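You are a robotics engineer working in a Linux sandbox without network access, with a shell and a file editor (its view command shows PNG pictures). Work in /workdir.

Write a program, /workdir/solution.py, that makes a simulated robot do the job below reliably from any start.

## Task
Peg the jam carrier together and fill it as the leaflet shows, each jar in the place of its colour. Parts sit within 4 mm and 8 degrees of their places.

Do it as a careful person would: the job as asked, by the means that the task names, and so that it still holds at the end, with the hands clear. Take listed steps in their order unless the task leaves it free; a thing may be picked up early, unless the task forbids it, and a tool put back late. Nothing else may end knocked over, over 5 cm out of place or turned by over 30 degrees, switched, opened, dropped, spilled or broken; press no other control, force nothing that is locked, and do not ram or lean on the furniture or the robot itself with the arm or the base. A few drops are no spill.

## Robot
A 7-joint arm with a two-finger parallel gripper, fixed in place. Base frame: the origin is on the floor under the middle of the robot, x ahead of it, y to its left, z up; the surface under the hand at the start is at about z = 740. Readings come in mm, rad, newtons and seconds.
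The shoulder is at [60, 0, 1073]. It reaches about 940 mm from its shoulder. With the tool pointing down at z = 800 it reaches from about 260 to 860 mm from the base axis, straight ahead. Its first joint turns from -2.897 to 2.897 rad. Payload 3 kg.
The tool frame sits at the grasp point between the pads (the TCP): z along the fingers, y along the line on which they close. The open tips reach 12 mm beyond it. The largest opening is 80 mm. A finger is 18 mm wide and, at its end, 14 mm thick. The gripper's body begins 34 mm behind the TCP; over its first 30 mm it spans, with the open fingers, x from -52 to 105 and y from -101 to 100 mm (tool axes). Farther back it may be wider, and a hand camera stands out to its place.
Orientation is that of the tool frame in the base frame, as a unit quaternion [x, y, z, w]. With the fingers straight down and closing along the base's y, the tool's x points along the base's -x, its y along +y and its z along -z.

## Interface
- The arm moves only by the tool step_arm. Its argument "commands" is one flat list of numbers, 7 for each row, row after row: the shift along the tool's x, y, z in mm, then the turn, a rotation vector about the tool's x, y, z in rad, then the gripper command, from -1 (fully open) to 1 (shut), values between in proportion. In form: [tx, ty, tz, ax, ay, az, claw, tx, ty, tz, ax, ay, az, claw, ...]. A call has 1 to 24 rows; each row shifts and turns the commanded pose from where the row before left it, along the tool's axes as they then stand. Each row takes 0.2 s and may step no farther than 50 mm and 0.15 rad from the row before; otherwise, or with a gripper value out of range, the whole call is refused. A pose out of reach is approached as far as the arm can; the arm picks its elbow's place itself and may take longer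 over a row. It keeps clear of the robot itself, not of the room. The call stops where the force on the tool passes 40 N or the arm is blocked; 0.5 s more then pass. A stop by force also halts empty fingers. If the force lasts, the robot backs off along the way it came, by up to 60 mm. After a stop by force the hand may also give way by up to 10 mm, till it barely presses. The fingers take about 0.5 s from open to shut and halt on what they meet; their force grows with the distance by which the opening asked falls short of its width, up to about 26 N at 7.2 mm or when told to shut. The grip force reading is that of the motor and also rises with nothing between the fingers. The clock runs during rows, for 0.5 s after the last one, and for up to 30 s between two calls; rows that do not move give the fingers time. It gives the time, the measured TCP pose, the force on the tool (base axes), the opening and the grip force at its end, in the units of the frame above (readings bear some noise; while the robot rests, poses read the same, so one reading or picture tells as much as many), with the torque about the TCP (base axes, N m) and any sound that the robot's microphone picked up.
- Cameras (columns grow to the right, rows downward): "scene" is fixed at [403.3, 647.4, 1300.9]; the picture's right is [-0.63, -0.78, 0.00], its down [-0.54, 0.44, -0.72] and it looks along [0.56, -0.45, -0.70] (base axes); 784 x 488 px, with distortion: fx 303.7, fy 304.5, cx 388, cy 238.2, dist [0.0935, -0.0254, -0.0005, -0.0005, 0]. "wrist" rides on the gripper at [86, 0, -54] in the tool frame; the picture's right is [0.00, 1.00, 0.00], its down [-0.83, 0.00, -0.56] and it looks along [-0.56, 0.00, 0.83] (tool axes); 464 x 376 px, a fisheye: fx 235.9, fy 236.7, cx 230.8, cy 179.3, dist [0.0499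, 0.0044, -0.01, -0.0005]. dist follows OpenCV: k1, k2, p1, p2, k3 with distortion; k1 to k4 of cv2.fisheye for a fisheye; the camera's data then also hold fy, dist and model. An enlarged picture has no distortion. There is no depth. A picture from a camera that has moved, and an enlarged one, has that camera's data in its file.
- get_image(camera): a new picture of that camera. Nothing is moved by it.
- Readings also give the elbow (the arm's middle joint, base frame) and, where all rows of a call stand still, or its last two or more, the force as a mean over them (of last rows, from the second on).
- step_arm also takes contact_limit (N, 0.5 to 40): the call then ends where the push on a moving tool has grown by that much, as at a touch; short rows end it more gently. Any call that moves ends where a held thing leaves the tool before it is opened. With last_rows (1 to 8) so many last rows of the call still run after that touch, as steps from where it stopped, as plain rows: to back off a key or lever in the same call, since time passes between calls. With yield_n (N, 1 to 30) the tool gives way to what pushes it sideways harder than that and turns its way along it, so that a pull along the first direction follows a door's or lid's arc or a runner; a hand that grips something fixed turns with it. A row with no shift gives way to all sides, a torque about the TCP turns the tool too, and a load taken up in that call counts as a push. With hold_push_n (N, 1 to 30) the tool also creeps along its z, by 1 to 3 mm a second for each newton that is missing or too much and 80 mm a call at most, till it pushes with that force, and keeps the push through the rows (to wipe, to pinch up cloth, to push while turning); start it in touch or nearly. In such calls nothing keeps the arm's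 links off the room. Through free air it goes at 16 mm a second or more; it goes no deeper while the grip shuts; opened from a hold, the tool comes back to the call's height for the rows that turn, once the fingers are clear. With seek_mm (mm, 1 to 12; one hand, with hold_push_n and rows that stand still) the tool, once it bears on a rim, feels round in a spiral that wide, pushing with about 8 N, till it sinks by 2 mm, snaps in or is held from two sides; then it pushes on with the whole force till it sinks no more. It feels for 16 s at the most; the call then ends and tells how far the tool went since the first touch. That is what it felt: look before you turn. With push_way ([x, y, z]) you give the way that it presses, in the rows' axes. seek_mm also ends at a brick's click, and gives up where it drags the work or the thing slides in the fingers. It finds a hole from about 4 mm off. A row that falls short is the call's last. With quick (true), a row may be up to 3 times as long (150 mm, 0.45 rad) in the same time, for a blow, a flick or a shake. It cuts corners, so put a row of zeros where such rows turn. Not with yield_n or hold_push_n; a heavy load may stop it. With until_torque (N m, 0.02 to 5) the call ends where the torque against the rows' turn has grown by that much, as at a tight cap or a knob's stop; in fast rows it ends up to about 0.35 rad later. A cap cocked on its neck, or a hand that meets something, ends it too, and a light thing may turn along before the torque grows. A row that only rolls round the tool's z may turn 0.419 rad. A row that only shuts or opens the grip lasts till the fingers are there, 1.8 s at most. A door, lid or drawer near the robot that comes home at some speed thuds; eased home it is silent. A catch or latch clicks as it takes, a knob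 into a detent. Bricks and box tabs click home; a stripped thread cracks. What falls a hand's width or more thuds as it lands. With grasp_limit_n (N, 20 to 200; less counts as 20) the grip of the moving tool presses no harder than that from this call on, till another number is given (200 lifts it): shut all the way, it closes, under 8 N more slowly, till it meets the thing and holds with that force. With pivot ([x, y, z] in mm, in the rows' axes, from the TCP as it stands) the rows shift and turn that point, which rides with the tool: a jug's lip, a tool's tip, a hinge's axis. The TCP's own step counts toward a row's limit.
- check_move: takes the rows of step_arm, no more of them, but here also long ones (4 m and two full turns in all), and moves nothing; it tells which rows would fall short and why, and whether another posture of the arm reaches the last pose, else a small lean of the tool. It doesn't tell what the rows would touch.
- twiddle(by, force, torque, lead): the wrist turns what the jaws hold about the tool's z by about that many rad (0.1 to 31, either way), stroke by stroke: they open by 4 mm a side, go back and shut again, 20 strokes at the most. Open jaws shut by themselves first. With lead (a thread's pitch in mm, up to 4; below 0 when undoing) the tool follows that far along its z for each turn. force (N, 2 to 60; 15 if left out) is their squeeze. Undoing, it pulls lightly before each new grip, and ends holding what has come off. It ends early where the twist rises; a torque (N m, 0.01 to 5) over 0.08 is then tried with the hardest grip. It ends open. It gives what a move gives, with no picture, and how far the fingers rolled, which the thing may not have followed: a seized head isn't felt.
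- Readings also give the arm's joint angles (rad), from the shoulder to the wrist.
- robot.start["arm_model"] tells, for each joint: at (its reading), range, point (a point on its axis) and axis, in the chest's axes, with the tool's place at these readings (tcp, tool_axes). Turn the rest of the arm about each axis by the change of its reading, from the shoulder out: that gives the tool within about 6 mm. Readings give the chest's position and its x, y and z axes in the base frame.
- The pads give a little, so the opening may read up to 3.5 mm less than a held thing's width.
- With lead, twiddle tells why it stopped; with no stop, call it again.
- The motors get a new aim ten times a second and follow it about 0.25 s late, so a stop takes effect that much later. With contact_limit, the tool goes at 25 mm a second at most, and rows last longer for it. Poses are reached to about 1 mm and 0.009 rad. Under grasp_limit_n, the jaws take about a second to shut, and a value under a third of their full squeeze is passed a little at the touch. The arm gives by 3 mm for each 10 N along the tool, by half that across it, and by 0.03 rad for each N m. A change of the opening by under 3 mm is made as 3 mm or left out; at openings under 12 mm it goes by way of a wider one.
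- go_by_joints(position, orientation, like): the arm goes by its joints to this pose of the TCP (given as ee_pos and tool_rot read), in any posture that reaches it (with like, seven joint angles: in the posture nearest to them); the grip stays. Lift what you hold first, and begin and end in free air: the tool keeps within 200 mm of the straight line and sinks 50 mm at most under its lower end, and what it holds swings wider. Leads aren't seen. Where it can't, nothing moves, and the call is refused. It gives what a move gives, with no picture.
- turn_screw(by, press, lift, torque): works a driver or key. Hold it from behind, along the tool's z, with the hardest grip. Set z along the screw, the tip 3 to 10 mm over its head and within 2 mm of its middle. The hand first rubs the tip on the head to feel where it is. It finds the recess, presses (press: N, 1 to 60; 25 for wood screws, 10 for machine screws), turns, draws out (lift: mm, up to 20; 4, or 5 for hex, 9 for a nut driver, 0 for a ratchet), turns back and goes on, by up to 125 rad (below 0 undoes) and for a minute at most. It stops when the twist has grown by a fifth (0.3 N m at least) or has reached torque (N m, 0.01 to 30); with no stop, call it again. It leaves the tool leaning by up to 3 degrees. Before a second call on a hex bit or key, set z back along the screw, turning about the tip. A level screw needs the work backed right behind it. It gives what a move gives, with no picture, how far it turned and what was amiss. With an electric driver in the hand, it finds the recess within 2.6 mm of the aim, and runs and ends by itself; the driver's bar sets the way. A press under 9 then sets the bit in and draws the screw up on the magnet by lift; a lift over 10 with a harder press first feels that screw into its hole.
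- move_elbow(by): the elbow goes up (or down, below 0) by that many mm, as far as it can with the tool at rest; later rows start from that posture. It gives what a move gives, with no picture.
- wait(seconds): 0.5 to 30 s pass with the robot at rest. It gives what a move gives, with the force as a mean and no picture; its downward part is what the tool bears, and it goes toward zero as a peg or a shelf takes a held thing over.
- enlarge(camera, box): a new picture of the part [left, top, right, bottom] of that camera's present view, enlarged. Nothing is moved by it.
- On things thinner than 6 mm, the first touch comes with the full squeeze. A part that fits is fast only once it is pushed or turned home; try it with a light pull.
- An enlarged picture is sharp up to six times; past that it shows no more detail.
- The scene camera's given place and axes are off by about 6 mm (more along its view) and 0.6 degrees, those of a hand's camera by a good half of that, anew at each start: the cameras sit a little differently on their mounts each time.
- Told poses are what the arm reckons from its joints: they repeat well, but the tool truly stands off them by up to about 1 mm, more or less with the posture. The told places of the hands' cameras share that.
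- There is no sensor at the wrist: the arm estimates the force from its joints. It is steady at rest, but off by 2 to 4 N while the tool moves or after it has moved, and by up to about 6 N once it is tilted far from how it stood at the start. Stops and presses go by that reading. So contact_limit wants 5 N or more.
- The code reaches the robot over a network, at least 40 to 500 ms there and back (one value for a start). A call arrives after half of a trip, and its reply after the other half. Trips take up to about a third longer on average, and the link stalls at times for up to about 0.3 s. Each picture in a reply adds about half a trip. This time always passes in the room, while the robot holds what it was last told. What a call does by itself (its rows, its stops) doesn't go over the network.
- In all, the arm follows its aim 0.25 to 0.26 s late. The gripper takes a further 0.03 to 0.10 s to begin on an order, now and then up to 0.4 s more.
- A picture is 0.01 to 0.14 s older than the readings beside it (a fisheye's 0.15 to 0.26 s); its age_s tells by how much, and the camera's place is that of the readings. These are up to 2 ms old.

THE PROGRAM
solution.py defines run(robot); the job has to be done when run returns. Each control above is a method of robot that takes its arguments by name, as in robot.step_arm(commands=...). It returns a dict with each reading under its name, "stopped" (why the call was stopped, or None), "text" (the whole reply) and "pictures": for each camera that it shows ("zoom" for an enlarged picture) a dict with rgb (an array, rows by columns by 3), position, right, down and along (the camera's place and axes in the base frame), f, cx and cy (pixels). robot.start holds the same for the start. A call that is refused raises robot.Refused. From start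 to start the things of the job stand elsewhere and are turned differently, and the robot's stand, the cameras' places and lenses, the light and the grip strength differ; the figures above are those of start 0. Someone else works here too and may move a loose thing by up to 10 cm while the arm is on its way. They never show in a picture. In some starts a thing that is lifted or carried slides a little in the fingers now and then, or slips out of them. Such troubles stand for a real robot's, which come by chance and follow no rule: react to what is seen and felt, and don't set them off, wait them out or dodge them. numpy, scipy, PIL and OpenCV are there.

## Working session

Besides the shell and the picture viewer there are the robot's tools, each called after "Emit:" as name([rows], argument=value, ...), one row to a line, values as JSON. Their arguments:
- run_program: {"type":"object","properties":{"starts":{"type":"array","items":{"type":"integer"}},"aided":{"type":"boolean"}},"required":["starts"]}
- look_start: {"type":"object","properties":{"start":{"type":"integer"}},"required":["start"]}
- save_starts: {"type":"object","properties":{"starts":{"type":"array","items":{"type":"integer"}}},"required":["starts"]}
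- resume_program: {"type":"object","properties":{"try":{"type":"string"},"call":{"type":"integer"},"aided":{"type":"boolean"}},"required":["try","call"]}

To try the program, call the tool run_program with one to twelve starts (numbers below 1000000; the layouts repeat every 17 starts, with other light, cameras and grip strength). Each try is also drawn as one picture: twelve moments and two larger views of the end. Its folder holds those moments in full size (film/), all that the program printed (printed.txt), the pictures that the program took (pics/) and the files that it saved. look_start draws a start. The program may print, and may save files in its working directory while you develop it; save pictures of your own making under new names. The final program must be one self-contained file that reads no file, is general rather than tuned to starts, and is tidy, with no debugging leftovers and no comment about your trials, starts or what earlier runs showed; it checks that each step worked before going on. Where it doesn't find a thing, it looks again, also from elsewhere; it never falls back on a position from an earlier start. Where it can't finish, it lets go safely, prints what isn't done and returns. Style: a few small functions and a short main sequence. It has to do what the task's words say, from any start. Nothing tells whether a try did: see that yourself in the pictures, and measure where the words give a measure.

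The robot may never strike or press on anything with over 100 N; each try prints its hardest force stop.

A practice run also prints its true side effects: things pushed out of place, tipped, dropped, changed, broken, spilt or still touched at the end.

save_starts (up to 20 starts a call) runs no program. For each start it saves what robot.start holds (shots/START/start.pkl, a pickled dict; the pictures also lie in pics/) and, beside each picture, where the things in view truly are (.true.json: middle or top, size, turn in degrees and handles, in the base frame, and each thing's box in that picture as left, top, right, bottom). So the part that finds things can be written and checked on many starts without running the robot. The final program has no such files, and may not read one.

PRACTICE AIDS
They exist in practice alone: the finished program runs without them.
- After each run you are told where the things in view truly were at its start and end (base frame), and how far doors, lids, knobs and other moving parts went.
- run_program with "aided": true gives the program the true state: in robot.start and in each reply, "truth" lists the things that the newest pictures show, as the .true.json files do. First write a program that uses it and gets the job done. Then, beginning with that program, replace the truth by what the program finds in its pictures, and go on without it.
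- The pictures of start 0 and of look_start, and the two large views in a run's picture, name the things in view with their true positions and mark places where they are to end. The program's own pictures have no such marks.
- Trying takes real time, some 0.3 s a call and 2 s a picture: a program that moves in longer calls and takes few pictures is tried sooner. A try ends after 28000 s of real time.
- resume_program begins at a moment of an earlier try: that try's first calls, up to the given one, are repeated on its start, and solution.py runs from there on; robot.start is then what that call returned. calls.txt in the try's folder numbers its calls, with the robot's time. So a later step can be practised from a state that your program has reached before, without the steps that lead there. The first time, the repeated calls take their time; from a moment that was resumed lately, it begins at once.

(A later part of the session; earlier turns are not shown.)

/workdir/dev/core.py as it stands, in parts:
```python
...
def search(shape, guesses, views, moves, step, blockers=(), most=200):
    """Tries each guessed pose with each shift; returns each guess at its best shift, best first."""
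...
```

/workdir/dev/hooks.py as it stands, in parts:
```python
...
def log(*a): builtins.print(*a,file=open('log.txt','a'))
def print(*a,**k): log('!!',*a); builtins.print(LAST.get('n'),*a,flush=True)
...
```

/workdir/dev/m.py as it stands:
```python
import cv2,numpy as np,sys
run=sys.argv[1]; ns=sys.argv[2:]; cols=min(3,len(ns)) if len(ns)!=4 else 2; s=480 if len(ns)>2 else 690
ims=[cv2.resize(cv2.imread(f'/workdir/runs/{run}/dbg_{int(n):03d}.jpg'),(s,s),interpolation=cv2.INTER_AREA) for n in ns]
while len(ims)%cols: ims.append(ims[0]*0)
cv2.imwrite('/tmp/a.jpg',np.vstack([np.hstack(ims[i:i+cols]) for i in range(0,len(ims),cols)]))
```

```bash
cd /workdir/runs/021_start2; grep -v TRUE log.txt | cut -c1-210 | head -150; ls | grep -v -e dbg_ -e '^v' 
```

```text
survey 2 ['lea', 'peg', 'jarp', 'jaro', 'jarp', 'jarr', 'jaro', 'jarr', 'han', 'peg', 'peg', 'peg', 'peg', 'peg', 'peg'] mount [2.1 -2.3 0.1 -0.2 -0.4 -0.1]
== STEP 0 make_room call 42 real 171 clock 97
site [68.0 24.1 -0.0 0.0 -0.0 95.6]
  look jar purple [-0.7 0.0 0.0 0.0 -0.0 0.0] 0.97 #0
PICK jar purple grip 0 cost 0.0 at [609.2 270.1] call 46
  hover 0.96 [0.0 0.3 -0.0] #1 
  width 54.0
 PUT at [725.6 173.7]
   hand [-0.0 0.3 -0.0 -0.0 -0.0 0.0] 0.85 #2
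  look peg  [0.0 0.0 -0.0 -0.0 -0.0 0.0] 0.00 #3
REFIND peg
  seek 0.75 [-0.4 0.0 -8.9 -0.0 -1.8 -0.0] #4
  found [429.3 410.0 747.0 85.5 33.3 33.3]
  look peg  [-0.9 -0.0 -0.4 0.0 -3.7 -0.0] 0.07 #5
REFIND peg
  seek 0.66 [59.9 8.2 110.2 82.0 -74.0 -70.6] #6
  found [548.0 369.3 755.2 107.3 38.9 -115.2]
  look peg  [-0.3 0.1 -8.5 -0.2 -0.0 0.0] 0.26 #7
!! I cannot make out the peg; trying again
  look trough  [-0.0 0.1 0.0 -0.0 0.0 -0.0] 0.87 #8
PICK trough  grip 2 cost 0.0 at [520.7 443.6] call 97
  hover 0.93 [0.2 0.5 -0.1] #9 
  width 9.9
 PUT at [480.6 383.7]
   hand [-0.0 0.3 0.1 -0.1 0.0 -0.1] 0.79 #10
  look trough  [0.1 0.4 0.0 0.0 0.0 0.0] 0.86 #11
== STEP 1 end board call 120 real 332 clock 247
  look end board  [-0.1 -0.1 -0.0 -0.0 0.0 -0.1] 0.92 #12
PICK end board  grip 0 cost 0.0 at [201.7 607.1] call 123
  hover 0.92 [0.2 0.8 0.0] #13 
  width 42.0
   hand [0.0 0.6 -0.0 -0.2 0.0 -0.1] 0.92 car [-0.1 0.6 -0.0] 0.81 at [48.4 0.6 176.3 0.2 -0.1 0.0] F [0.0 0.2 -1.2] #14
   hand [0.1 1.0 -0.1 -0.2 0.1 0.0] 0.93 car [0.7 0.2 0.1] 0.88 at [47.4 -1.0 0.3 -0.0 0.1 0.0] F [-0.1 -1.3 1.0] #15
   hand [-0.1 1.0 -0.0 -0.1 0.0 0.0] 0.94 car [-0.0 -0.7 -0.1] 0.83 at [30.1 -0.2 0.5 -0.1 0.1 0.0] F [-0.4 -1.4 -0.5] #16
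   hand [-0.3 1.1 -0.2 -0.1 -0.0 0.0] 0.74 car [-0.2 0.1 0.2] 0.83 at [1.7 -0.2 0.5 -0.3 -0.5 -0.2] F [-1.9 -2.7 2.9] #17
   hand [-0.3 1.2 -0.1 -0.1 -0.1 0.0] 0.77 car [-0.2 0.3 -0.1] 0.81 at [-0.0 -0.1 0.3 0.1 0.2 -0.2] F [-0.4 -2.5 5.3] #18
    car [-0.2 0.1 -0.1] 0.82 at  F [-0.1 -1.7 -0.4] #19
  look end board  [3.2 -0.3 -0.0 -0.0 0.0 -0.2] 0.85 #20
  hover 0.87 [0.3 0.1 -0.2] #21 
  width 42.0
   hand [-0.1 0.6 -0.2 -0.2 -0.0 0.0] 0.76 car [-0.3 0.3 0.1] 0.80 at [1.0 0.1 0.1 0.2 -0.3 -0.1] F [-1.4 -2.3 0.4] #22
    car [-0.7 -0.2 -0.2] 0.79 at  F [0.1 -0.1 -0.3] #23
  look end board  [0.3 0.7 -0.0 -0.0 0.0 -0.0] 0.87 #24
== STEP 2 end board call 170 real 407 clock 317
  look end board  [-0.5 0.1 -0.0 -0.0 0.0 -0.5] 0.92 #25
PICK end board  grip 0 cost 0.0 at [171.1 635.9] call 174
  hover 0.89 [-0.1 0.9 0.0] #26 
  width 42.0
   hand [-0.2 -0.2 0.0 0.1 -0.1 0.1] 0.91 car [0.1 -1.2 0.0] 0.78 at [48.4 -1.3 176.0 -0.1 0.0 0.2] F [-1.4 -1.4 -0.5] #27
   hand [-0.2 -0.3 0.1 0.0 -0.0 0.1] 0.91 car [-0.0 -0.3 -0.0] 0.90 at [47.8 0.1 -0.1 -0.1 0.1 -0.4] F [-0.7 -1.7 0.0] #28
   hand [-0.4 -0.3 -0.1 -0.0 -0.1 0.1] 0.93 car [0.0 0.2 0.0] 0.84 at [30.4 -0.0 -0.0 0.0 -0.1 0.2] F [-0.6 0.5 0.6] #29
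   hand [-0.5 -0.2 -0.1 -0.1 -0.2 0.1] 0.93 car [0.0 -0.2 -0.1] 0.80 at [-0.0 0.4 0.4 0.2 0.0 -0.2] F [-1.0 -1.9 0.0] #30
    car [0.3 0.2 -0.0] 0.80 at  F [0.1 -1.1 0.0] #31
  look end board  [0.7 0.2 -0.0 0.0 0.0 -0.1] 0.93 #32
== STEP 3 peg call 203 real 458 clock 367
  look peg  [-0.4 -0.5 0.0 0.0 -0.0 -0.1] 0.96 #33
PICK peg  grip 3 cost 1.8 at [232.1 389.0] call 207
  hover 0.94 [-0.2 0.1 -2.1] #34 
  width 15.0
   hand [0.1 0.1 0.2 -0.0 0.0 0.0] 0.85 car [-0.3 0.7 0.0] 0.84 at [14.2 -0.4 89.7 0.1 0.2 -0.0] F [-0.6 -1.1 -0.9] #35
   hand [0.2 -0.1 0.3 0.0 0.0 -0.0] 0.81 car [-0.1 0.6 -0.3] 0.76 at [3.1 -0.2 24.5 -0.1 0.1 0.3] F [0.6 -0.4 0.6] #36
   hand [0.2 0.1 0.4 -0.0 0.0 0.0] 0.87 car [-0.2 -0.5 0.2] 0.81 at [1.2 0.3 25.3 -0.4 -0.1 0.1] F [-0.8 -1.6 -1.3] #37
   hand [0.2 0.0 0.2 -0.0 0.0 0.0] 0.93 car [-0.3 0.6 -0.0] 0.81 at [0.1 -0.4 12.7 0.1 -0.2 -0.3] F [0.0 -0.8 -0.1] #38
   hand [0.1 -0.0 0.2 -0.0 0.0 0.0] 0.89 car [-0.8 -0.3 0.1] 0.81 at [0.5 0.2 0.3 0.5 0.1 0.1] F [-0.1 -1.1 2.8] #39
    car [0.6 -0.1 0.0] 0.78 at  F [0.3 -2.2 0.0] #40
  look peg  [-2.8 -0.7 0.0 0.0 -0.0 98.3] 0.89 #41
  stop: stopped in row 3: the force on the tool passed its limit at 67 N (the readings are from af [-0.3 -0.4 -0.7] call 243
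!! the arm stopped: stopped in row 3: the force on the tool passed its limit at 67 N (the readings are from after the stop); the commanded pose is now the measured one; trying again
  look peg  [-0.7 1.9 0.0 -0.0 -0.0 -3.1] 0.88 #42
  look peg  [-0.4 -0.0 0.0 -0.0 -0.0 -0.7] 0.88 #43
PICK peg  grip 11 cost 3.1 at [526.4 645.6] call 252
  hover 0.90 [-0.2 0.1 0.4] #44 
  width 14.8
 PUT at [305.2 385.5]
   hand [0.0 0.5 0.0 -0.0 0.0 0.0] 0.81 #45
  look peg  [0.5 0.4 0.0 0.0 0.0 -1.0] 0.97 #46
PICK peg  grip 6 cost 3.0 at [304.6 385.4] call 276
  hover 0.91 [-0.8 0.6 0.9] #47 
  width 14.6
   hand [0.1 0.4 0.1 -0.0 0.0 0.0] 0.72 car [0.7 3.7 1.3] 0.72 at [12.1 -6.0 90.6 0.0 -0.1 -1.3] F [-0.2 -1.0 -1.4] #48
  stop: stopped in row 10: the force on the tool changed by as much as was asked; the commanded po [0.2 -0.4 1.4] call 295
   hand [0.2 0.7 0.2 -0.1 0.0 0.0] 0.65 car [0.1 -0.3 0.0] 0.80 at [7.1 1.2 54.3 0.0 0.0 -0.0] F [0.0 -0.2 0.6] #49
  BACK 1
  stop: stopped in row 10: the force on the tool changed by as much as was asked; the commanded po [0.6 -1.1 1.7] call 300
   hand [0.2 0.5 0.3 -0.0 0.0 0.0] 0.70 car [0.1 0.0 -0.0] 0.78 at [10.1 0.3 54.1 -0.1 -0.1 -0.1] F [0.5 -1.0 1.2] #50
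  BACK 1
  stop: stopped in row 10: the force on the tool changed by as much as was asked; the commanded po [1.2 -0.9 1.6] call 305
   hand [0.2 0.5 0.3 -0.0 0.0 0.0] 0.76 car [-0.1 0.0 -0.0] 0.85 at [5.3 0.2 54.3 -0.1 -0.1 -0.1] F [1.0 -0.7 1.0] #51
  BACK 1
  stop: stopped in row 10: the force on the tool changed by as much as was asked; the commanded po [-0.3 -0.5 0.9] call 310
   hand [0.2 0.7 0.4 -0.0 0.0 0.0] 0.77 car [-0.0 0.0 0.0] 0.81 at [6.8 2.8 54.1 0.1 0.2 0.0] F [-0.5 -0.2 0.8] #52
  BACK 1
  stop: stopped in row 10: the force on the tool changed by as much as was asked; the commanded po [-0.1 -0.5 2.5] call 315
   hand [0.3 0.6 0.5 -0.0 0.1 0.0] 0.67 car [-0.1 0.2 0.0] 0.79 at [7.2 -2.4 54.2 0.1 0.1 0.0] F [-0.2 -0.3 1.9] #53
  BACK None
   hand [0.3 0.5 0.4 0.0 0.1 0.0] 0.81 car [0.1 -0.3 0.0] 0.73 at [13.8 -0.4 89.7 -0.0 0.1 -0.1] F [0.3 0.3 -0.6] #54
  stop: stopped in row 10: the force on the tool changed by as much as was asked; the commanded po [0.8 0.3 -0.1] call 322
   hand [0.3 0.6 0.4 0.0 0.1 0.0] 0.73 car [0.1 0.3 -0.0] 0.82 at [6.8 0.1 54.2 0.0 0.1 -0.1] F [0.7 0.5 -0.5] #55
  BACK 1
  stop: stopped in row 10: the force on the tool changed by as much as was asked; the commanded po [0.9 -0.5 1.1] call 327
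   hand [0.3 0.8 0.5 0.0 0.1 0.1] 0.67 car [-0.2 -0.3 0.0] 0.78 at [9.9 1.5 54.3 0.1 0.1 0.0] F [0.7 -0.3 0.5] #56
  BACK 1
  stop: stopped in row 10: the force on the tool changed by as much as was asked; the commanded po [0.0 -0.5 0.8] call 332
   hand [0.3 0.9 0.5 0.0 0.1 0.1] 0.65 car [-0.0 0.2 -0.0] 0.86 at [5.3 0.8 54.1 0.1 -0.2 0.1] F [0.0 -0.4 -0.1] #57
  BACK 1
  stop: stopped in row 10: the force on the tool changed by as much as was asked; the commanded po [0.8 -1.8 -0.2] call 337
   hand [0.3 0.9 0.5 0.0 0.1 0.1] 0.74 car [0.2 -0.2 -0.0] 0.81 at [7.2 2.4 54.2 -0.3 0.0 0.1] F [1.6 0.0 -0.7] #58
  BACK 1
  stop: stopped in row 10: the force on the tool changed by as much as was asked; the commanded po [0.2 -0.4 1.9] call 342
   hand [0.2 0.7 0.4 0.0 0.1 0.1] 0.67 car [0.1 0.1 0.1] 0.82 at [7.2 -2.9 54.1 -0.3 0.0 0.0] F [0.1 -0.2 0.9] #59
  BACK None
!! the peg did not go in; trying again
  BACK None
 PUT at [270.2 385.5]
   hand [0.3 0.3 0.5 0.1 0.1 0.1] 0.81 #60
  stop: stopped in row 3: the force on the tool changed by as much as was asked; the commanded pos [-2.4 -1.2 0.8] call 355
  look peg  [0.6 -0.9 0.0 0.0 0.0 2.2] 0.77 #61
  look peg  [2.4 7.6 0.0 0.0 -0.0 4.0] 0.87 #62
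!! I find no way to shift the peg; trying again
  look peg  [-0.1 0.0 0.0 0.0 0.0 -2.2] 0.77 #63
PICK peg  grip 6 cost 3.2 at [269.4 386.2] call 370
  hover 0.98 [-0.4 0.5 1.0] #64 
  width 14.6
   hand [-0.1 0.3 -0.1 -0.0 0.0 -0.0] 0.72 car [-0.1 -0.0 -0.0] 0.77 at [14.4 -0.1 89.9 0.2 0.1 0.1] F [1.1 -1.5 -0.6] #65
  stop: stopped in row 10: the force on the tool changed by as much as was asked; the commanded po [-0.3 -0.6 1.4] call 391
   hand [-0.1 0.4 -0.1 -0.0 0.0 0.0] 0.76 car [-0.1 0.1 -0.0] 0.84 at [6.7 0.5 53.4 -0.3 -0.1 -0.3] F [-0.4 -0.5 0.5] #66
  BACK 1
  stop: stopped in row 10: the force on the tool changed by as much as was asked; the commanded po [2.2 0.3 -0.5] call 396
   hand [-0.2 0.4 -0.2 -0.0 0.0 0.0] 0.70 car [0.1 -0.1 0.0] 0.85 at [8.8 -0.3 53.6 0.1 0.0 0.1] F [2.0 -0.2 0.4] #67
  BACK 1
  stop: stopped in row 10: the force on the tool changed by as much as was asked; the commanded po [0.7 -1.6 2.0] call 401
   hand [-0.2 0.4 -0.2 -0.0 0.0 0.0] 0.79 car [-0.0 0.1 -0.0] 0.91 at [4.9 0.2 53.4 0.0 0.1 0.1] F [0.4 -1.4 1.0] #68
  BACK 1
  stop: stopped in row 10: the force on the tool changed by as much as was asked; the commanded po [2.8 -1.3 2.5] call 406
   hand [-0.2 0.6 -0.3 -0.0 0.0 0.0] 0.74 car [-0.1 0.1 0.1] 0.81 at [6.9 2.3 53.5 0.0 -0.0 -0.4] F [2.5 -0.9 1.6] #69
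  BACK 1
  stop: stopped in row 10: the force on the tool changed by as much as was asked; the commanded po [0.1 -2.1 -0.1] call 411
   hand [-0.1 0.6 -0.1 -0.0 0.1 0.0] 0.68 car [0.0 0.0 0.0] 0.85 at [7.0 -3.2 53.7 -0.4 -0.1 -0.0] F [-0.2 -0.4 -0.9] #70
  BACK None
   hand [-0.1 0.5 -0.1 0.0 0.1 0.0] 0.81 car [-0.1 -0.1 -0.0] 0.78 at [14.3 -0.8 89.8 -0.0 0.1 0.1] F [1.7 0.0 -2.0] #71
  stop: stopped in row 11: the force on the tool changed by as much as was asked; the commanded po [0.6 -0.5 2.4] call 418
   hand [-0.2 0.5 -0.2 0.0 0.1 0.0] 0.74 car [0.1 0.0 -0.0] 0.86 at [6.5 -0.1 53.5 -0.0 0.1 0.1] F [-0.4 -0.1 1.0] #72
  BACK 1
  stop: stopped in row 10: the force on the tool changed by as much as was asked; the commanded po [1.2 -0.6 0.8] call 423
   hand [-0.2 0.6 -0.3 0.0 0.1 0.1] 0.75 car [0.1 0.1 0.0] 0.82 at [9.4 -0.1 53.4 0.2 -0.3 0.1] F [0.8 -0.5 -0.8] #73
  BACK 1
  stop: stopped in row 10: the force on the tool changed by as much as was asked; the commanded po [-0.1 -0.8 1.0] call 428
   hand [-0.1 0.7 -0.2 0.0 0.1 0.1] 0.76 car [0.1 -0.1 -0.1] 0.88 at [4.5 0.3 53.4 -0.1 0.1 0.1] F [-0.4 -0.4 -0.3] #74
  BACK 1
  stop: stopped in row 10: the force on the tool changed by as much as was asked; the commanded po [1.3 0.1 1.0] call 433
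calls.txt
film
film.png
log.txt
pics
printed.txt
solution.py
state0.pkl
state1.pkl
state2.pkl
state3.pkl
```

```bash
cd /workdir/runs/021_start2; sed -n 232,250p calls.txt | cut -c1-330; grep -A1 -E '#(39|40)$' log.txt | grep TRUE; python3 ../../dev/m.py 021_start2 3 4 5 40 41 42
```

```text
232 410.1 s step_arm
233 411.3 s wait
234 411.6 s enlarge
235 413.2 s step_arm
236 414.7 s step_arm
237 415.8 s step_arm
238 417.1 s wait
239 417.3 s enlarge
240 418.8 s step_arm
241 420.2 s step_arm
242 421.2 s go_by_joints
243 422.4 s step_arm
244 425.5 s step_arm
245 427.2 s go_by_joints
246 429.0 s go_by_joints
247 430.0 s step_arm
248 431.3 s wait
249 431.5 s enlarge
250 433.5 s go_by_joints
       TRUE car [2.2 -0.5 -0.2] t0 end[-108.3 -0.2 81.0] y0 t0 end[108.3 0.2 81.0] y0 t0 peg[122.5 -45.1 30.0] y0 t0
       TRUE car [1.6 -0.4 -0.3] t0 end[-108.3 -0.2 81.0] y0 t0 end[108.3 0.2 81.0] y0 t0 peg[121.7 -44.5 29.0] y0 t0
```

View /tmp/a.jpg

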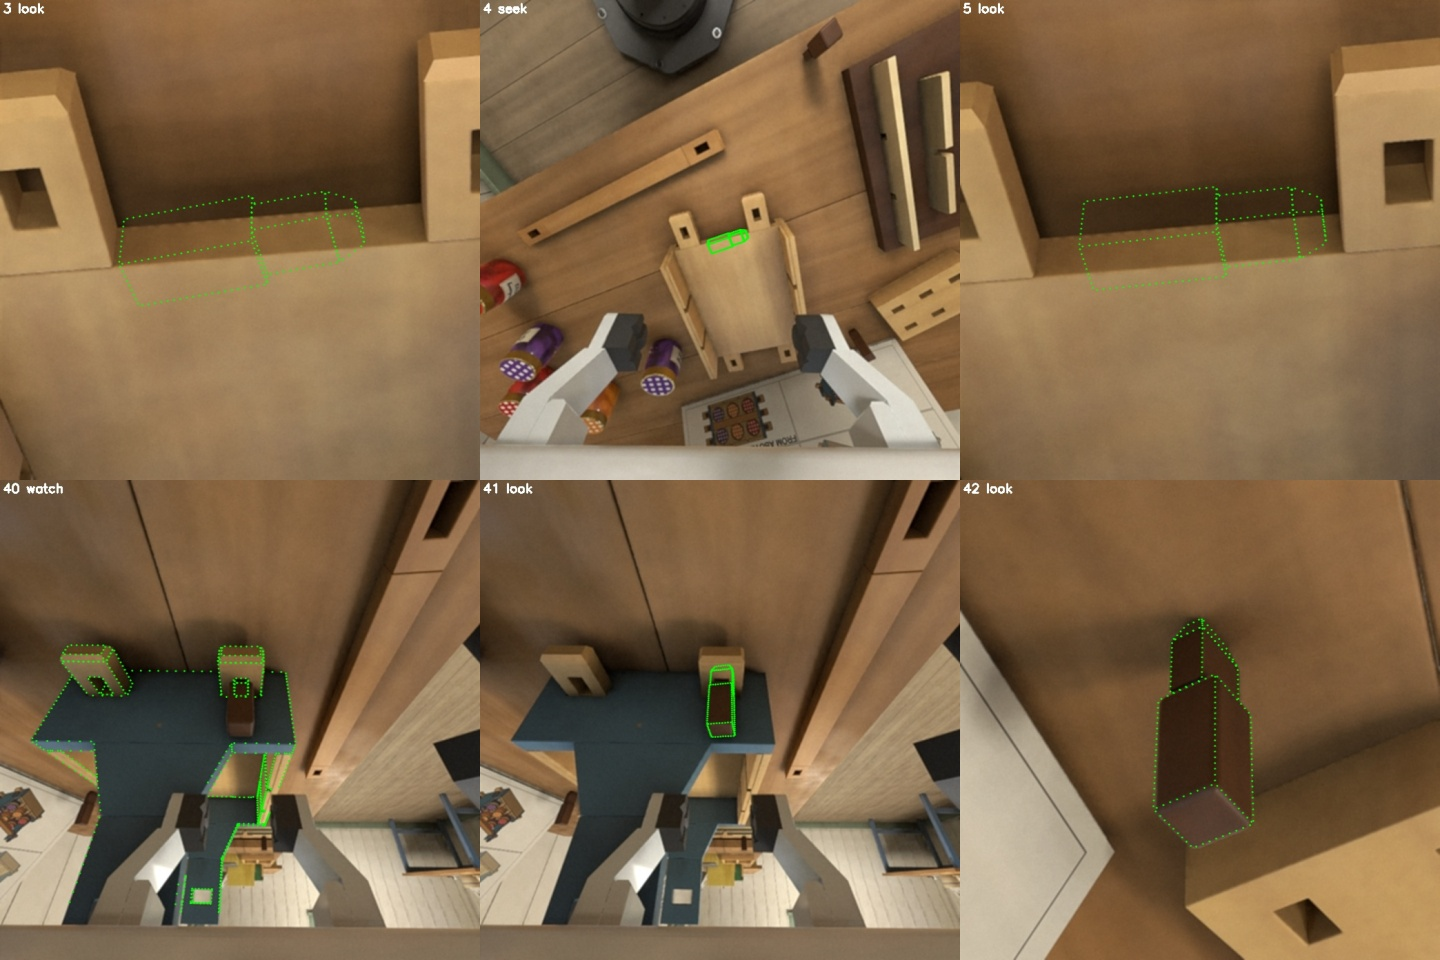

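```bash
cd /workdir/runs/021_start2; grep -v TRUE log.txt | cut -c1-170 | tail -32; echo ------; cd ../021_start0; grep -v TRUE log.txt | cut -c1-170 | awk '/== STEP 14/,0' | head -70
```

```text
   hand [-0.2 0.5 -0.2 0.0 0.1 0.0] 0.74 car [0.1 0.0 -0.0] 0.86 at [6.5 -0.1 53.5 -0.0 0.1 0.1] F [-0.4 -0.1 1.0] #72
  BACK 1
  stop: stopped in row 10: the force on the tool changed by as much as was asked; the commanded po [1.2 -0.6 0.8] call 423
   hand [-0.2 0.6 -0.3 0.0 0.1 0.1] 0.75 car [0.1 0.1 0.0] 0.82 at [9.4 -0.1 53.4 0.2 -0.3 0.1] F [0.8 -0.5 -0.8] #73
  BACK 1
  stop: stopped in row 10: the force on the tool changed by as much as was asked; the commanded po [-0.1 -0.8 1.0] call 428
   hand [-0.1 0.7 -0.2 0.0 0.1 0.1] 0.76 car [0.1 -0.1 -0.1] 0.88 at [4.5 0.3 53.4 -0.1 0.1 0.1] F [-0.4 -0.4 -0.3] #74
  BACK 1
  stop: stopped in row 10: the force on the tool changed by as much as was asked; the commanded po [1.3 0.1 1.0] call 433
   hand [-0.1 0.9 -0.2 0.0 0.1 0.1] 0.71 car [-0.1 -0.0 0.1] 0.83 at [6.8 1.9 53.5 0.2 0.1 -0.5] F [-0.1 -0.4 0.1] #75
  BACK 1
  stop: stopped in row 10: the force on the tool changed by as much as was asked; the commanded po [-0.3 -0.5 -0.6] call 438
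   hand [-0.1 0.7 -0.3 0.0 0.1 0.1] 0.73 car [-0.0 -0.2 0.1] 0.83 at [7.2 -2.7 53.6 -0.2 -0.3 -0.1] F [-0.3 -0.3 -1.5] #76
  BACK None
!! the peg did not go in; trying again
  BACK None
 PUT at [728.3 72.2]
   hand [-1.0 0.7 -1.9 0.0 -11.3 0.1] 0.90 #77
  stop: it fell short [-1.4 -3.9 -0.3] call 448
!! the arm stopped: it fell short; trying again
  BACK None
 PUT at [728.3 72.2]
  stop: it fell short [-2.5 -2.8 -0.2] call 451
!! the arm stopped: it fell short; trying again
  BACK None
 PUT at [728.3 72.2]
  stop: it fell short [-1.0 -2.3 0.4] call 454
!! the arm stopped: it fell short. Not done: peg, peg, peg, peg, short divider, short divider, long divider, red jar, red jar, purple jar, purple jar, orange jar, orange 
  BACK None
 PUT at [728.3 72.2]
  stop: it fell short [-0.6 -3.2 0.5] call 457
!! END real 996 calls 458
------
== STEP 14 jar call 581 real 1072 clock 814
  look jar orange [-0.5 -0.4 0.0 0.0 0.0 0.2] 0.98 #124
PICK jar orange grip 0 cost 0.2 at [573.9 -198.8] call 585
  hover 0.98 [0.5 0.4 0.0] #125 
  width 54.0
   hand [0.2 0.2 6.5 -0.1 -0.2 -0.0] 0.96 car [-0.7 -0.3 -0.2] 0.78 at [-0.4 -1.6 143.1 0.0 -0.3 0.2] F [-1.3 0.2 -2.2] #126
   hand [0.2 0.3 6.5 -0.1 -0.2 -0.0] 0.97 car [-0.1 0.5 0.0] 0.82 at [-0.3 0.1 40.1 0.1 -0.4 0.0] F [-3.0 -0.3 -1.7] #127
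   hand [0.2 0.3 6.5 -0.1 -0.2 -0.0] 0.97 car [-0.7 0.5 -0.0] 0.78 at [-0.9 -0.2 0.9 -0.0 0.1 0.2] F [-3.1 0.9 2.8] #128
    car [0.7 -0.4 0.1] 0.83 at  F [-1.0 0.0 -0.5] #129
  look jar orange [-0.9 0.1 0.0 -0.0 -0.0 0.1] 0.95 #130
== STEP 15 jar call 611 real 1132 clock 864
  look jar orange [-2.1 1.2 0.0 0.0 0.0 0.0] 1.00 #131
  look jar orange [-0.6 0.1 0.0 0.0 0.0 -0.1] 0.99 #132
PICK jar orange grip 4 cost 2.2 at [830.5 -399.3] call 619
  hover 0.98 [0.1 0.2 -0.2] #133 
  width 54.0
 PUT at [600.2 -248.3]
   hand [-0.3 0.1 -0.3 0.0 0.0 -0.0] 0.95 #134
  look jar orange [-0.6 -0.1 0.0 -0.0 -0.0 0.1] 0.98 #135
PICK jar orange grip 0 cost 0.2 at [600.8 -248.4] call 643
  hover 0.98 [0.3 0.4 0.1] #136 
  width 54.0
!! the arm stopped: the held thing left the tool; the commanded pose is now the measured one; trying again
REFIND jar
  seek 0.46 [194.0 -27.7 3.0 -1.4 2.9 -5.5] #137
!! I cannot find the jar; trying again
REFIND jar
  seek 0.49 [207.3 -32.1 -0.0 -0.0 -0.0 -72.2] #138
!! I cannot find the jar; trying again
REFIND jar
  seek 0.45 [176.1 -63.5 23.1 -1.7 0.9 58.8] #139
!! I cannot find the jar; trying again
REFIND jar
  seek 0.44 [175.8 -61.7 22.7 -0.2 -0.3 -91.3] #140
!! I cannot find the jar; trying again
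REFIND jar
  seek 0.49 [206.7 -31.9 -0.0 -0.0 -0.0 -136.5] #141
!! I cannot find the jar; trying again
REFIND jar
  seek 0.49 [206.9 -32.1 -0.0 -0.0 0.0 141.0] #142
!! I cannot find the jar. Not done: orange jar, handle, peg, peg.
!! END real 1482 calls 893
```

```bash
cd /workdir/runs/021_start12; grep -v TRUE log.txt | cut -c1-200 | awk '/== STEP 16/,0' | head -60; echo; grep -h INSPECT ../021_start7/log.txt ../021_start15/log.txt; cat ../021_start12/printed.txt | tail -12 | cut -c1-300
```

```text
== STEP 16 handle call 607 real 1322 clock 1012
  look handle  [0.2 0.5 -0.0 0.0 0.0 0.1] 0.87 #131
PICK handle  grip 0 cost 1.8 at [231.0 279.3] call 611
  hover 0.88 [-1.2 0.0 0.0] #132 
  width 21.7
  stop: stopped in row 1: the held thing left the tool; the commanded pose is now the measured one [-0.2 1.0 -3.1] call 622
!! the arm stopped: stopped in row 1: the held thing left the tool; the commanded pose is now the measured one; trying again
REFIND handle
  seek 0.67 [7.4 -1.2 -0.0 0.0 0.0 0.1] #133
  found [232.9 274.0 740.0 0.0 0.0 -54.2]
  look handle  [0.5 -0.0 -0.0 0.0 0.0 -0.1] 0.86 #134
PICK handle  grip 0 cost 1.5 at [233.2 273.6] call 635
  hover 0.89 [-1.7 -0.5 0.0] #135 
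  width 21.7
  stop: stopped in row 3: the held thing left the tool; the commanded pose is now the measured one [-0.3 1.3 -2.7] call 646
!! the arm stopped: stopped in row 3: the held thing left the tool; the commanded pose is now the measured one; trying again
REFIND handle
  seek 0.35 [12.0 -13.1 25.4 -0.8 -1.7 -180.0] #136
!! I cannot find the handle; trying again
REFIND handle
  seek 0.40 [11.2 -8.0 16.7 1.7 -14.1 179.1] #137
!! I cannot find the handle; trying again
REFIND handle
  seek 0.39 [10.9 -7.8 15.8 2.7 -17.6 178.7] #138
!! I cannot find the handle; trying again
REFIND handle
  seek 0.41 [11.2 -8.1 16.7 2.4 -15.7 178.9] #139
!! I cannot find the handle; trying again
REFIND handle
  seek 0.36 [14.5 -9.3 0.0 -0.0 0.0 178.1] #140
!! I cannot find the handle. Not done: handle, peg, peg.
!! END real 1705 calls 848

INSPECT [1.2 -1.0](0.88) [0.1 0.7](0.90) [-0.0 0.4](0.69) [0.6 0.3](0.81) [0.1 1.9](0.63) [-0.4 0.5](0.77) [1.1 0.5](0.86) [-0.3 -1.0](0.74) [0.4 -0.4](0.74) [2.3 -0.9](0.79) [-0.3 -0.3](0.65) [0.9 0.2](0.71) [0.0 -0.7](0.58) [1.1 0.4](0.70) [-0.3 -0.7](0.66) [-0.2 -0.3](0.70) [-0.8 -0.8](0.76) [-0.1 0.1](0.77) # [182, 183, 184]
INSPECT [1.2 -0.5](0.91) [-1.0 0.5](0.95) [-0.6 0.2](0.75) [0.5 -0.4](0.91) [-1.3 0.8](0.93) [-1.0 0.5](0.86) [-0.5 -0.3](0.84) [0.8 0.7](0.87) [0.6 0.8](0.77) [-0.6 0.7](0.88) [-0.2 -0.1](0.88) [-0.5 0.2](0.89) [0.3 -0.6](0.88) [1.4 0.4](0.88) [0.4 -0.7](0.82) [0.3 -0.2](0.94) [0.1 -0.4](0.90) [0.2 -0.2](0.86) # [167, 168, 169]
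11 the arm stopped: stopped in row 3: the held thing left the tool; the commanded pose is now the measured one; trying again
16 the arm stopped: stopped in row 1: the held thing left the tool; the commanded pose is now the measured one; trying again
16 the arm stopped: stopped in row 3: the held thing left the tool; the commanded pose is now the measured one; trying again
16 I cannot find the handle; trying again
16 I cannot find the handle; trying again
16 I cannot find the handle; trying again
16 I cannot find the handle; trying again
16 I cannot find the handle. Not done: handle, peg, peg.
16 END real 1705 calls 848
```

```bash
cd /workdir; python3 - <<'E'
import cv2,numpy as np
ims=[cv2.resize(cv2.imread(f),(690,690),interpolation=cv2.INTER_AREA) for f in ['runs/021_start0/dbg_137.jpg','runs/021_start12/dbg_132.jpg','runs/021_start12/dbg_136.jpg','runs/021_start2/dbg_049.jpg']]
cv2.imwrite('/tmp/a.jpg',np.vstack([np.hstack(ims[:2]),np.hstack(ims[2:])]))
E
ls runs/021_start0/film | tail -4; sed -n 640,660p runs/021_start0/calls.txt
```

```text
08_759s.png
09_943s.png
10_1101s.png
11_1228s.png
640 905.4 s step_arm
641 907.1 s go_by_joints
642 908.1 s wait
643 908.2 s enlarge
644 912.3 s step_arm
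645 916.5 s go_by_joints
646 917.5 s wait
647 917.6 s enlarge
648 918.6 s step_arm
649 920.3 s step_arm
650 921.8 s step_arm
651 923.1 s step_arm
652 924.3 s step_arm
653 926.0 s step_arm
654 927.5 s go_by_joints
655 930.8 s go_by_joints
656 931.9 s wait
657 931.9 s enlarge
658 933.4 s go_by_joints
659 934.5 s wait
660 934.5 s enlarge
```

View /tmp/a.jpg

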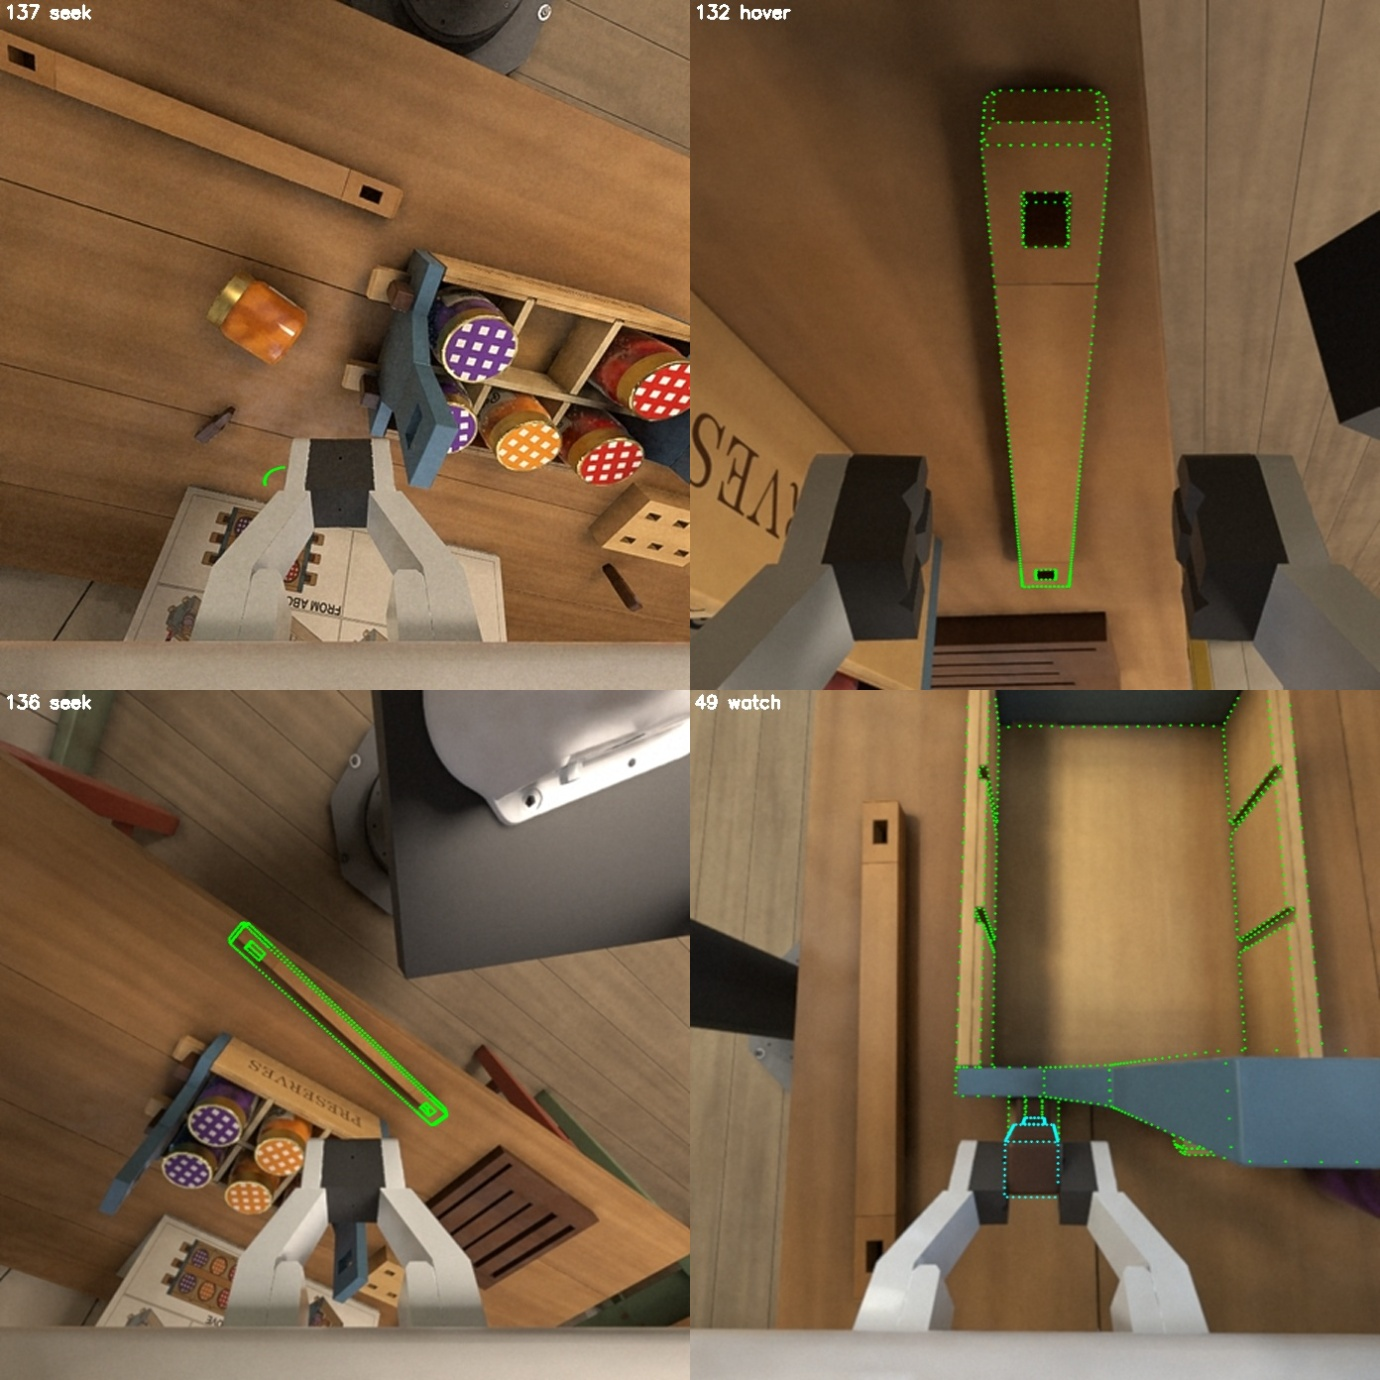

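```bash
cd /workdir/runs; python3 - <<'E'
import re,glob
for f in sorted(glob.glob('02[01]_start*/log.txt')):
    cur=None; out=[]; picks=0; last=None
    for l in open(f):
        if l.startswith('PICK'): cur=l.split('grip')[0][5:].strip(); picks+=1; last=[0]*6
        m=re.search(r'hand \[([^\]]*)\]',l)
        if m and last is not None:
            v=list(map(float,m.group(1).split()))
            d=[a-b for a,b in zip(v,last)]
            if max(map(abs,d[:3]))>2.2 or max(map(abs,d[3:]))>2: out.append(f'{picks}:{cur} slide {d[0]:.0f},{d[2]:.0f},{d[4]:.0f}deg')
            last=v
        if l.startswith('!!') and ('left the tool' in l or 'slipped' in l): out.append(f'{picks}:{cur} SLIP')
        if l.startswith('!!') and 'not where' in l: out.append(f'{picks}:{cur} moved')
        m=re.search(r'look (\w+).*?\[([^\]]*)\] (\S+)',l)
        if m and float(m.group(3))<.5: out.append(f'{picks}:look-fail {m.group(1)}')
    print(f.split('/')[0],picks,'picks',out)
E
grep -v TRUE 021_start12/log.txt | awk '/== STEP 11/,/== STEP 12/' | cut -c1-150 | head -12; sed -n 618,623p 021_start12/calls.txt;  sed -n 642,647p 021_start12/calls.txt
```

```text
020_start0 11 picks ['7:peg slide -3,3,0deg', '7:peg slide 1,-2,-7deg', '7:peg slide 1,1,7deg', '11:long divider SLIP']
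020_start2 13 picks ['1:jar purple slide -9,3,-1deg', '6:peg slide -5,2,4deg', '8:peg slide 6,14,6deg', '8:peg slide -4,6,8deg', '9:peg slide -5,4,1deg', '9:peg slide 2,-3,-6deg', '9:peg slide -1,2,5deg', '9:peg slide -2,-0,-6deg', '9:peg slide 0,1,7deg', '9:peg slide 5,-3,-1deg', '10:peg slide -6,4,-4deg', '10:peg slide 4,-2,4deg', '10:peg slide -5,3,-2deg', '10:peg slide 3,-1,3deg', '10:peg slide 0,-1,-4deg', '10:peg slide -0,1,4deg', '11:peg slide -4,4,1deg', '11:peg slide 0,-1,-3deg', '11:peg slide 0,0,2deg', '11:peg slide 1,-2,-3deg', '11:peg slide -4,4,4deg', '11:peg slide 6,-2,6deg', '13:short divider SLIP', '13:look-fail short', '13:look-fail short', '13:look-fail short', '13:look-fail short', '13:look-fail short', '13:look-fail short', '13:look-fail short']
020_start3 30 picks ['7:peg slide -2,2,-7deg', '7:peg slide -3,2,3deg', '7:peg slide 2,-1,4deg', '7:peg slide 1,-2,-10deg', '7:peg slide -4,4,11deg', '7:peg slide 4,-4,-10deg', '7:peg slide -2,2,10deg', '8:peg slide -4,4,1deg', '8:peg slide 2,-3,-10deg', '8:peg slide -2,3,10deg', '8:peg slide 3,-4,-10deg', '8:peg slide -2,3,11deg', '8:peg slide 1,-1,-6deg', '8:peg slide -1,1,5deg', '9:peg slide -7,6,8deg', '9:peg slide 2,-2,-6deg', '9:peg slide -0,-1,-6deg', '9:peg slide 1,0,6deg', '9:peg slide -2,0,-5deg', '9:peg slide 0,-2,7deg', '10:peg slide -4,4,1deg', '10:peg slide 0,1,9deg', '10:peg slide 3,-1,6deg', '10:peg slide -1,-1,-6deg', '10:peg slide -1,2,7deg', '10:peg slide 5,-4,-3deg', '10:peg slide -7,4,4deg', '12:peg slide -3,3,1deg', '12:peg slide -0,-1,-4deg', '12:peg slide -0,1,5deg', '12:peg slide -2,1,-6deg', '12:peg slide 2,-1,5deg', '13:peg slide -3,3,1deg', '13:peg slide -5,2,-6deg', '13:peg slide 4,-1,6deg', '18:jar red slide -3,1,-3deg', '18:jar red slide 10,-5,0deg', '20:jar purple slide -2,12,-18deg',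 '20:look-fail jar', '24:handle moved', '24:handle slide 1,-1,-4deg', '25:handle moved', '26:handle moved', '26:handle slide -5,3,-0deg', '27:handle moved', '27:handle slide -6,3,-1deg', '28:handle moved', '28:handle slide 1,0,-4deg', '29:handle moved', '29:handle slide -5,3,-1deg', '30:handle moved']
020_start7 11 picks ['3:peg slide -5,3,1deg', '3:peg slide -2,0,-2deg', '3:peg slide 3,-1,2deg', '3:peg slide 2,-2,-12deg', '3:peg slide -4,4,13deg', '3:peg slide 2,-2,-1deg', '4:jar purple moved', '4:look-fail jar', '6:peg slide -6,4,4deg', '7:peg slide -4,3,1deg', '7:peg slide -0,-2,-7deg', '7:peg slide 2,-0,6deg', '7:peg slide -1,-1,-5deg', '7:peg slide -1,2,6deg', '8:peg slide -4,4,1deg', '8:peg slide -2,0,-6deg', '8:peg slide 3,-1,5deg', '8:peg slide 1,-2,-6deg', '8:peg slide -2,2,6deg', '8:peg slide -1,-1,-8deg', '8:peg slide -4,4,11deg', '9:peg slide -5,3,1deg', '9:peg slide 2,-3,-6deg', '9:peg slide 3,0,7deg', '10:peg slide -6,5,2deg', '10:peg slide -1,-0,-6deg', '10:peg slide 4,-2,4deg', '10:peg slide -1,-0,-7deg', '10:peg slide -1,2,8deg', '10:peg slide 1,-2,-5deg', '10:peg slide 1,0,4deg']
021_start0 20 picks ['7:peg slide 2,-3,10deg', '7:look-fail peg', '8:peg moved', '18:jar orange slide 0,6,-0deg', '20:jar orange SLIP']
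021_start12 19 picks ['12:jar red SLIP', '18:handle SLIP', '19:handle SLIP']
021_start15 18 picks []
021_start2 8 picks ['1:look-fail peg', '1:look-fail peg', '1:look-fail peg', '8:peg slide -1,-2,-11deg']
021_start3 19 picks ['18:handle slide 5,-0,-1deg', '18:handle slide -1,1,11deg', '19:handle slide 0,-0,7deg', '19:look-fail peg', '19:look-fail peg', '19:look-fail peg', '19:look-fail peg']
021_start7 19 picks ['18:peg slide 1,1,6deg']
== STEP 11 jar call 430 real 956 clock 691
  look jar red [0.3 -0.4 0.0 0.0 0.0 -0.1] 0.94 #91
PICK jar red grip 0 cost 1.5 at [443.4 106.1] call 434
  hover 0.97 [0.3 -0.2 -0.2] #92 
  width 53.6
  stop: stopped in row 3: the held thing left the tool; the commanded pose is now the measured one [-1.5 -0.5 -1.0] call 443
!! the arm stopped: stopped in row 3: the held thing left the tool; the commanded pose is now the measured one; trying again
REFIND jar
  seek 0.69 [4.0 2.6 -0.0 0.0 0.0 -0.2] #93
  found [448.1 108.6 740.0 -0.0 -0.0 -0.9]
  look jar red [0.3 0.3 0.0 -0.0 -0.0 -0.1] 0.89 #94
PICK jar red grip 0 cost 1.5 at [448.5 108.8] call 455
618 1029.2 s step_arm
619 1030.4 s step_arm
620 1032.0 s step_arm
621 1033.3 s step_arm
622 1034.4 s step_arm
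623 1035.9 s step_arm
642 1075.3 s step_arm
643 1076.5 s step_arm
644 1078.1 s step_arm
645 1079.4 s step_arm
646 1081.0 s step_arm
647 1084.7 s go_by_joints
```

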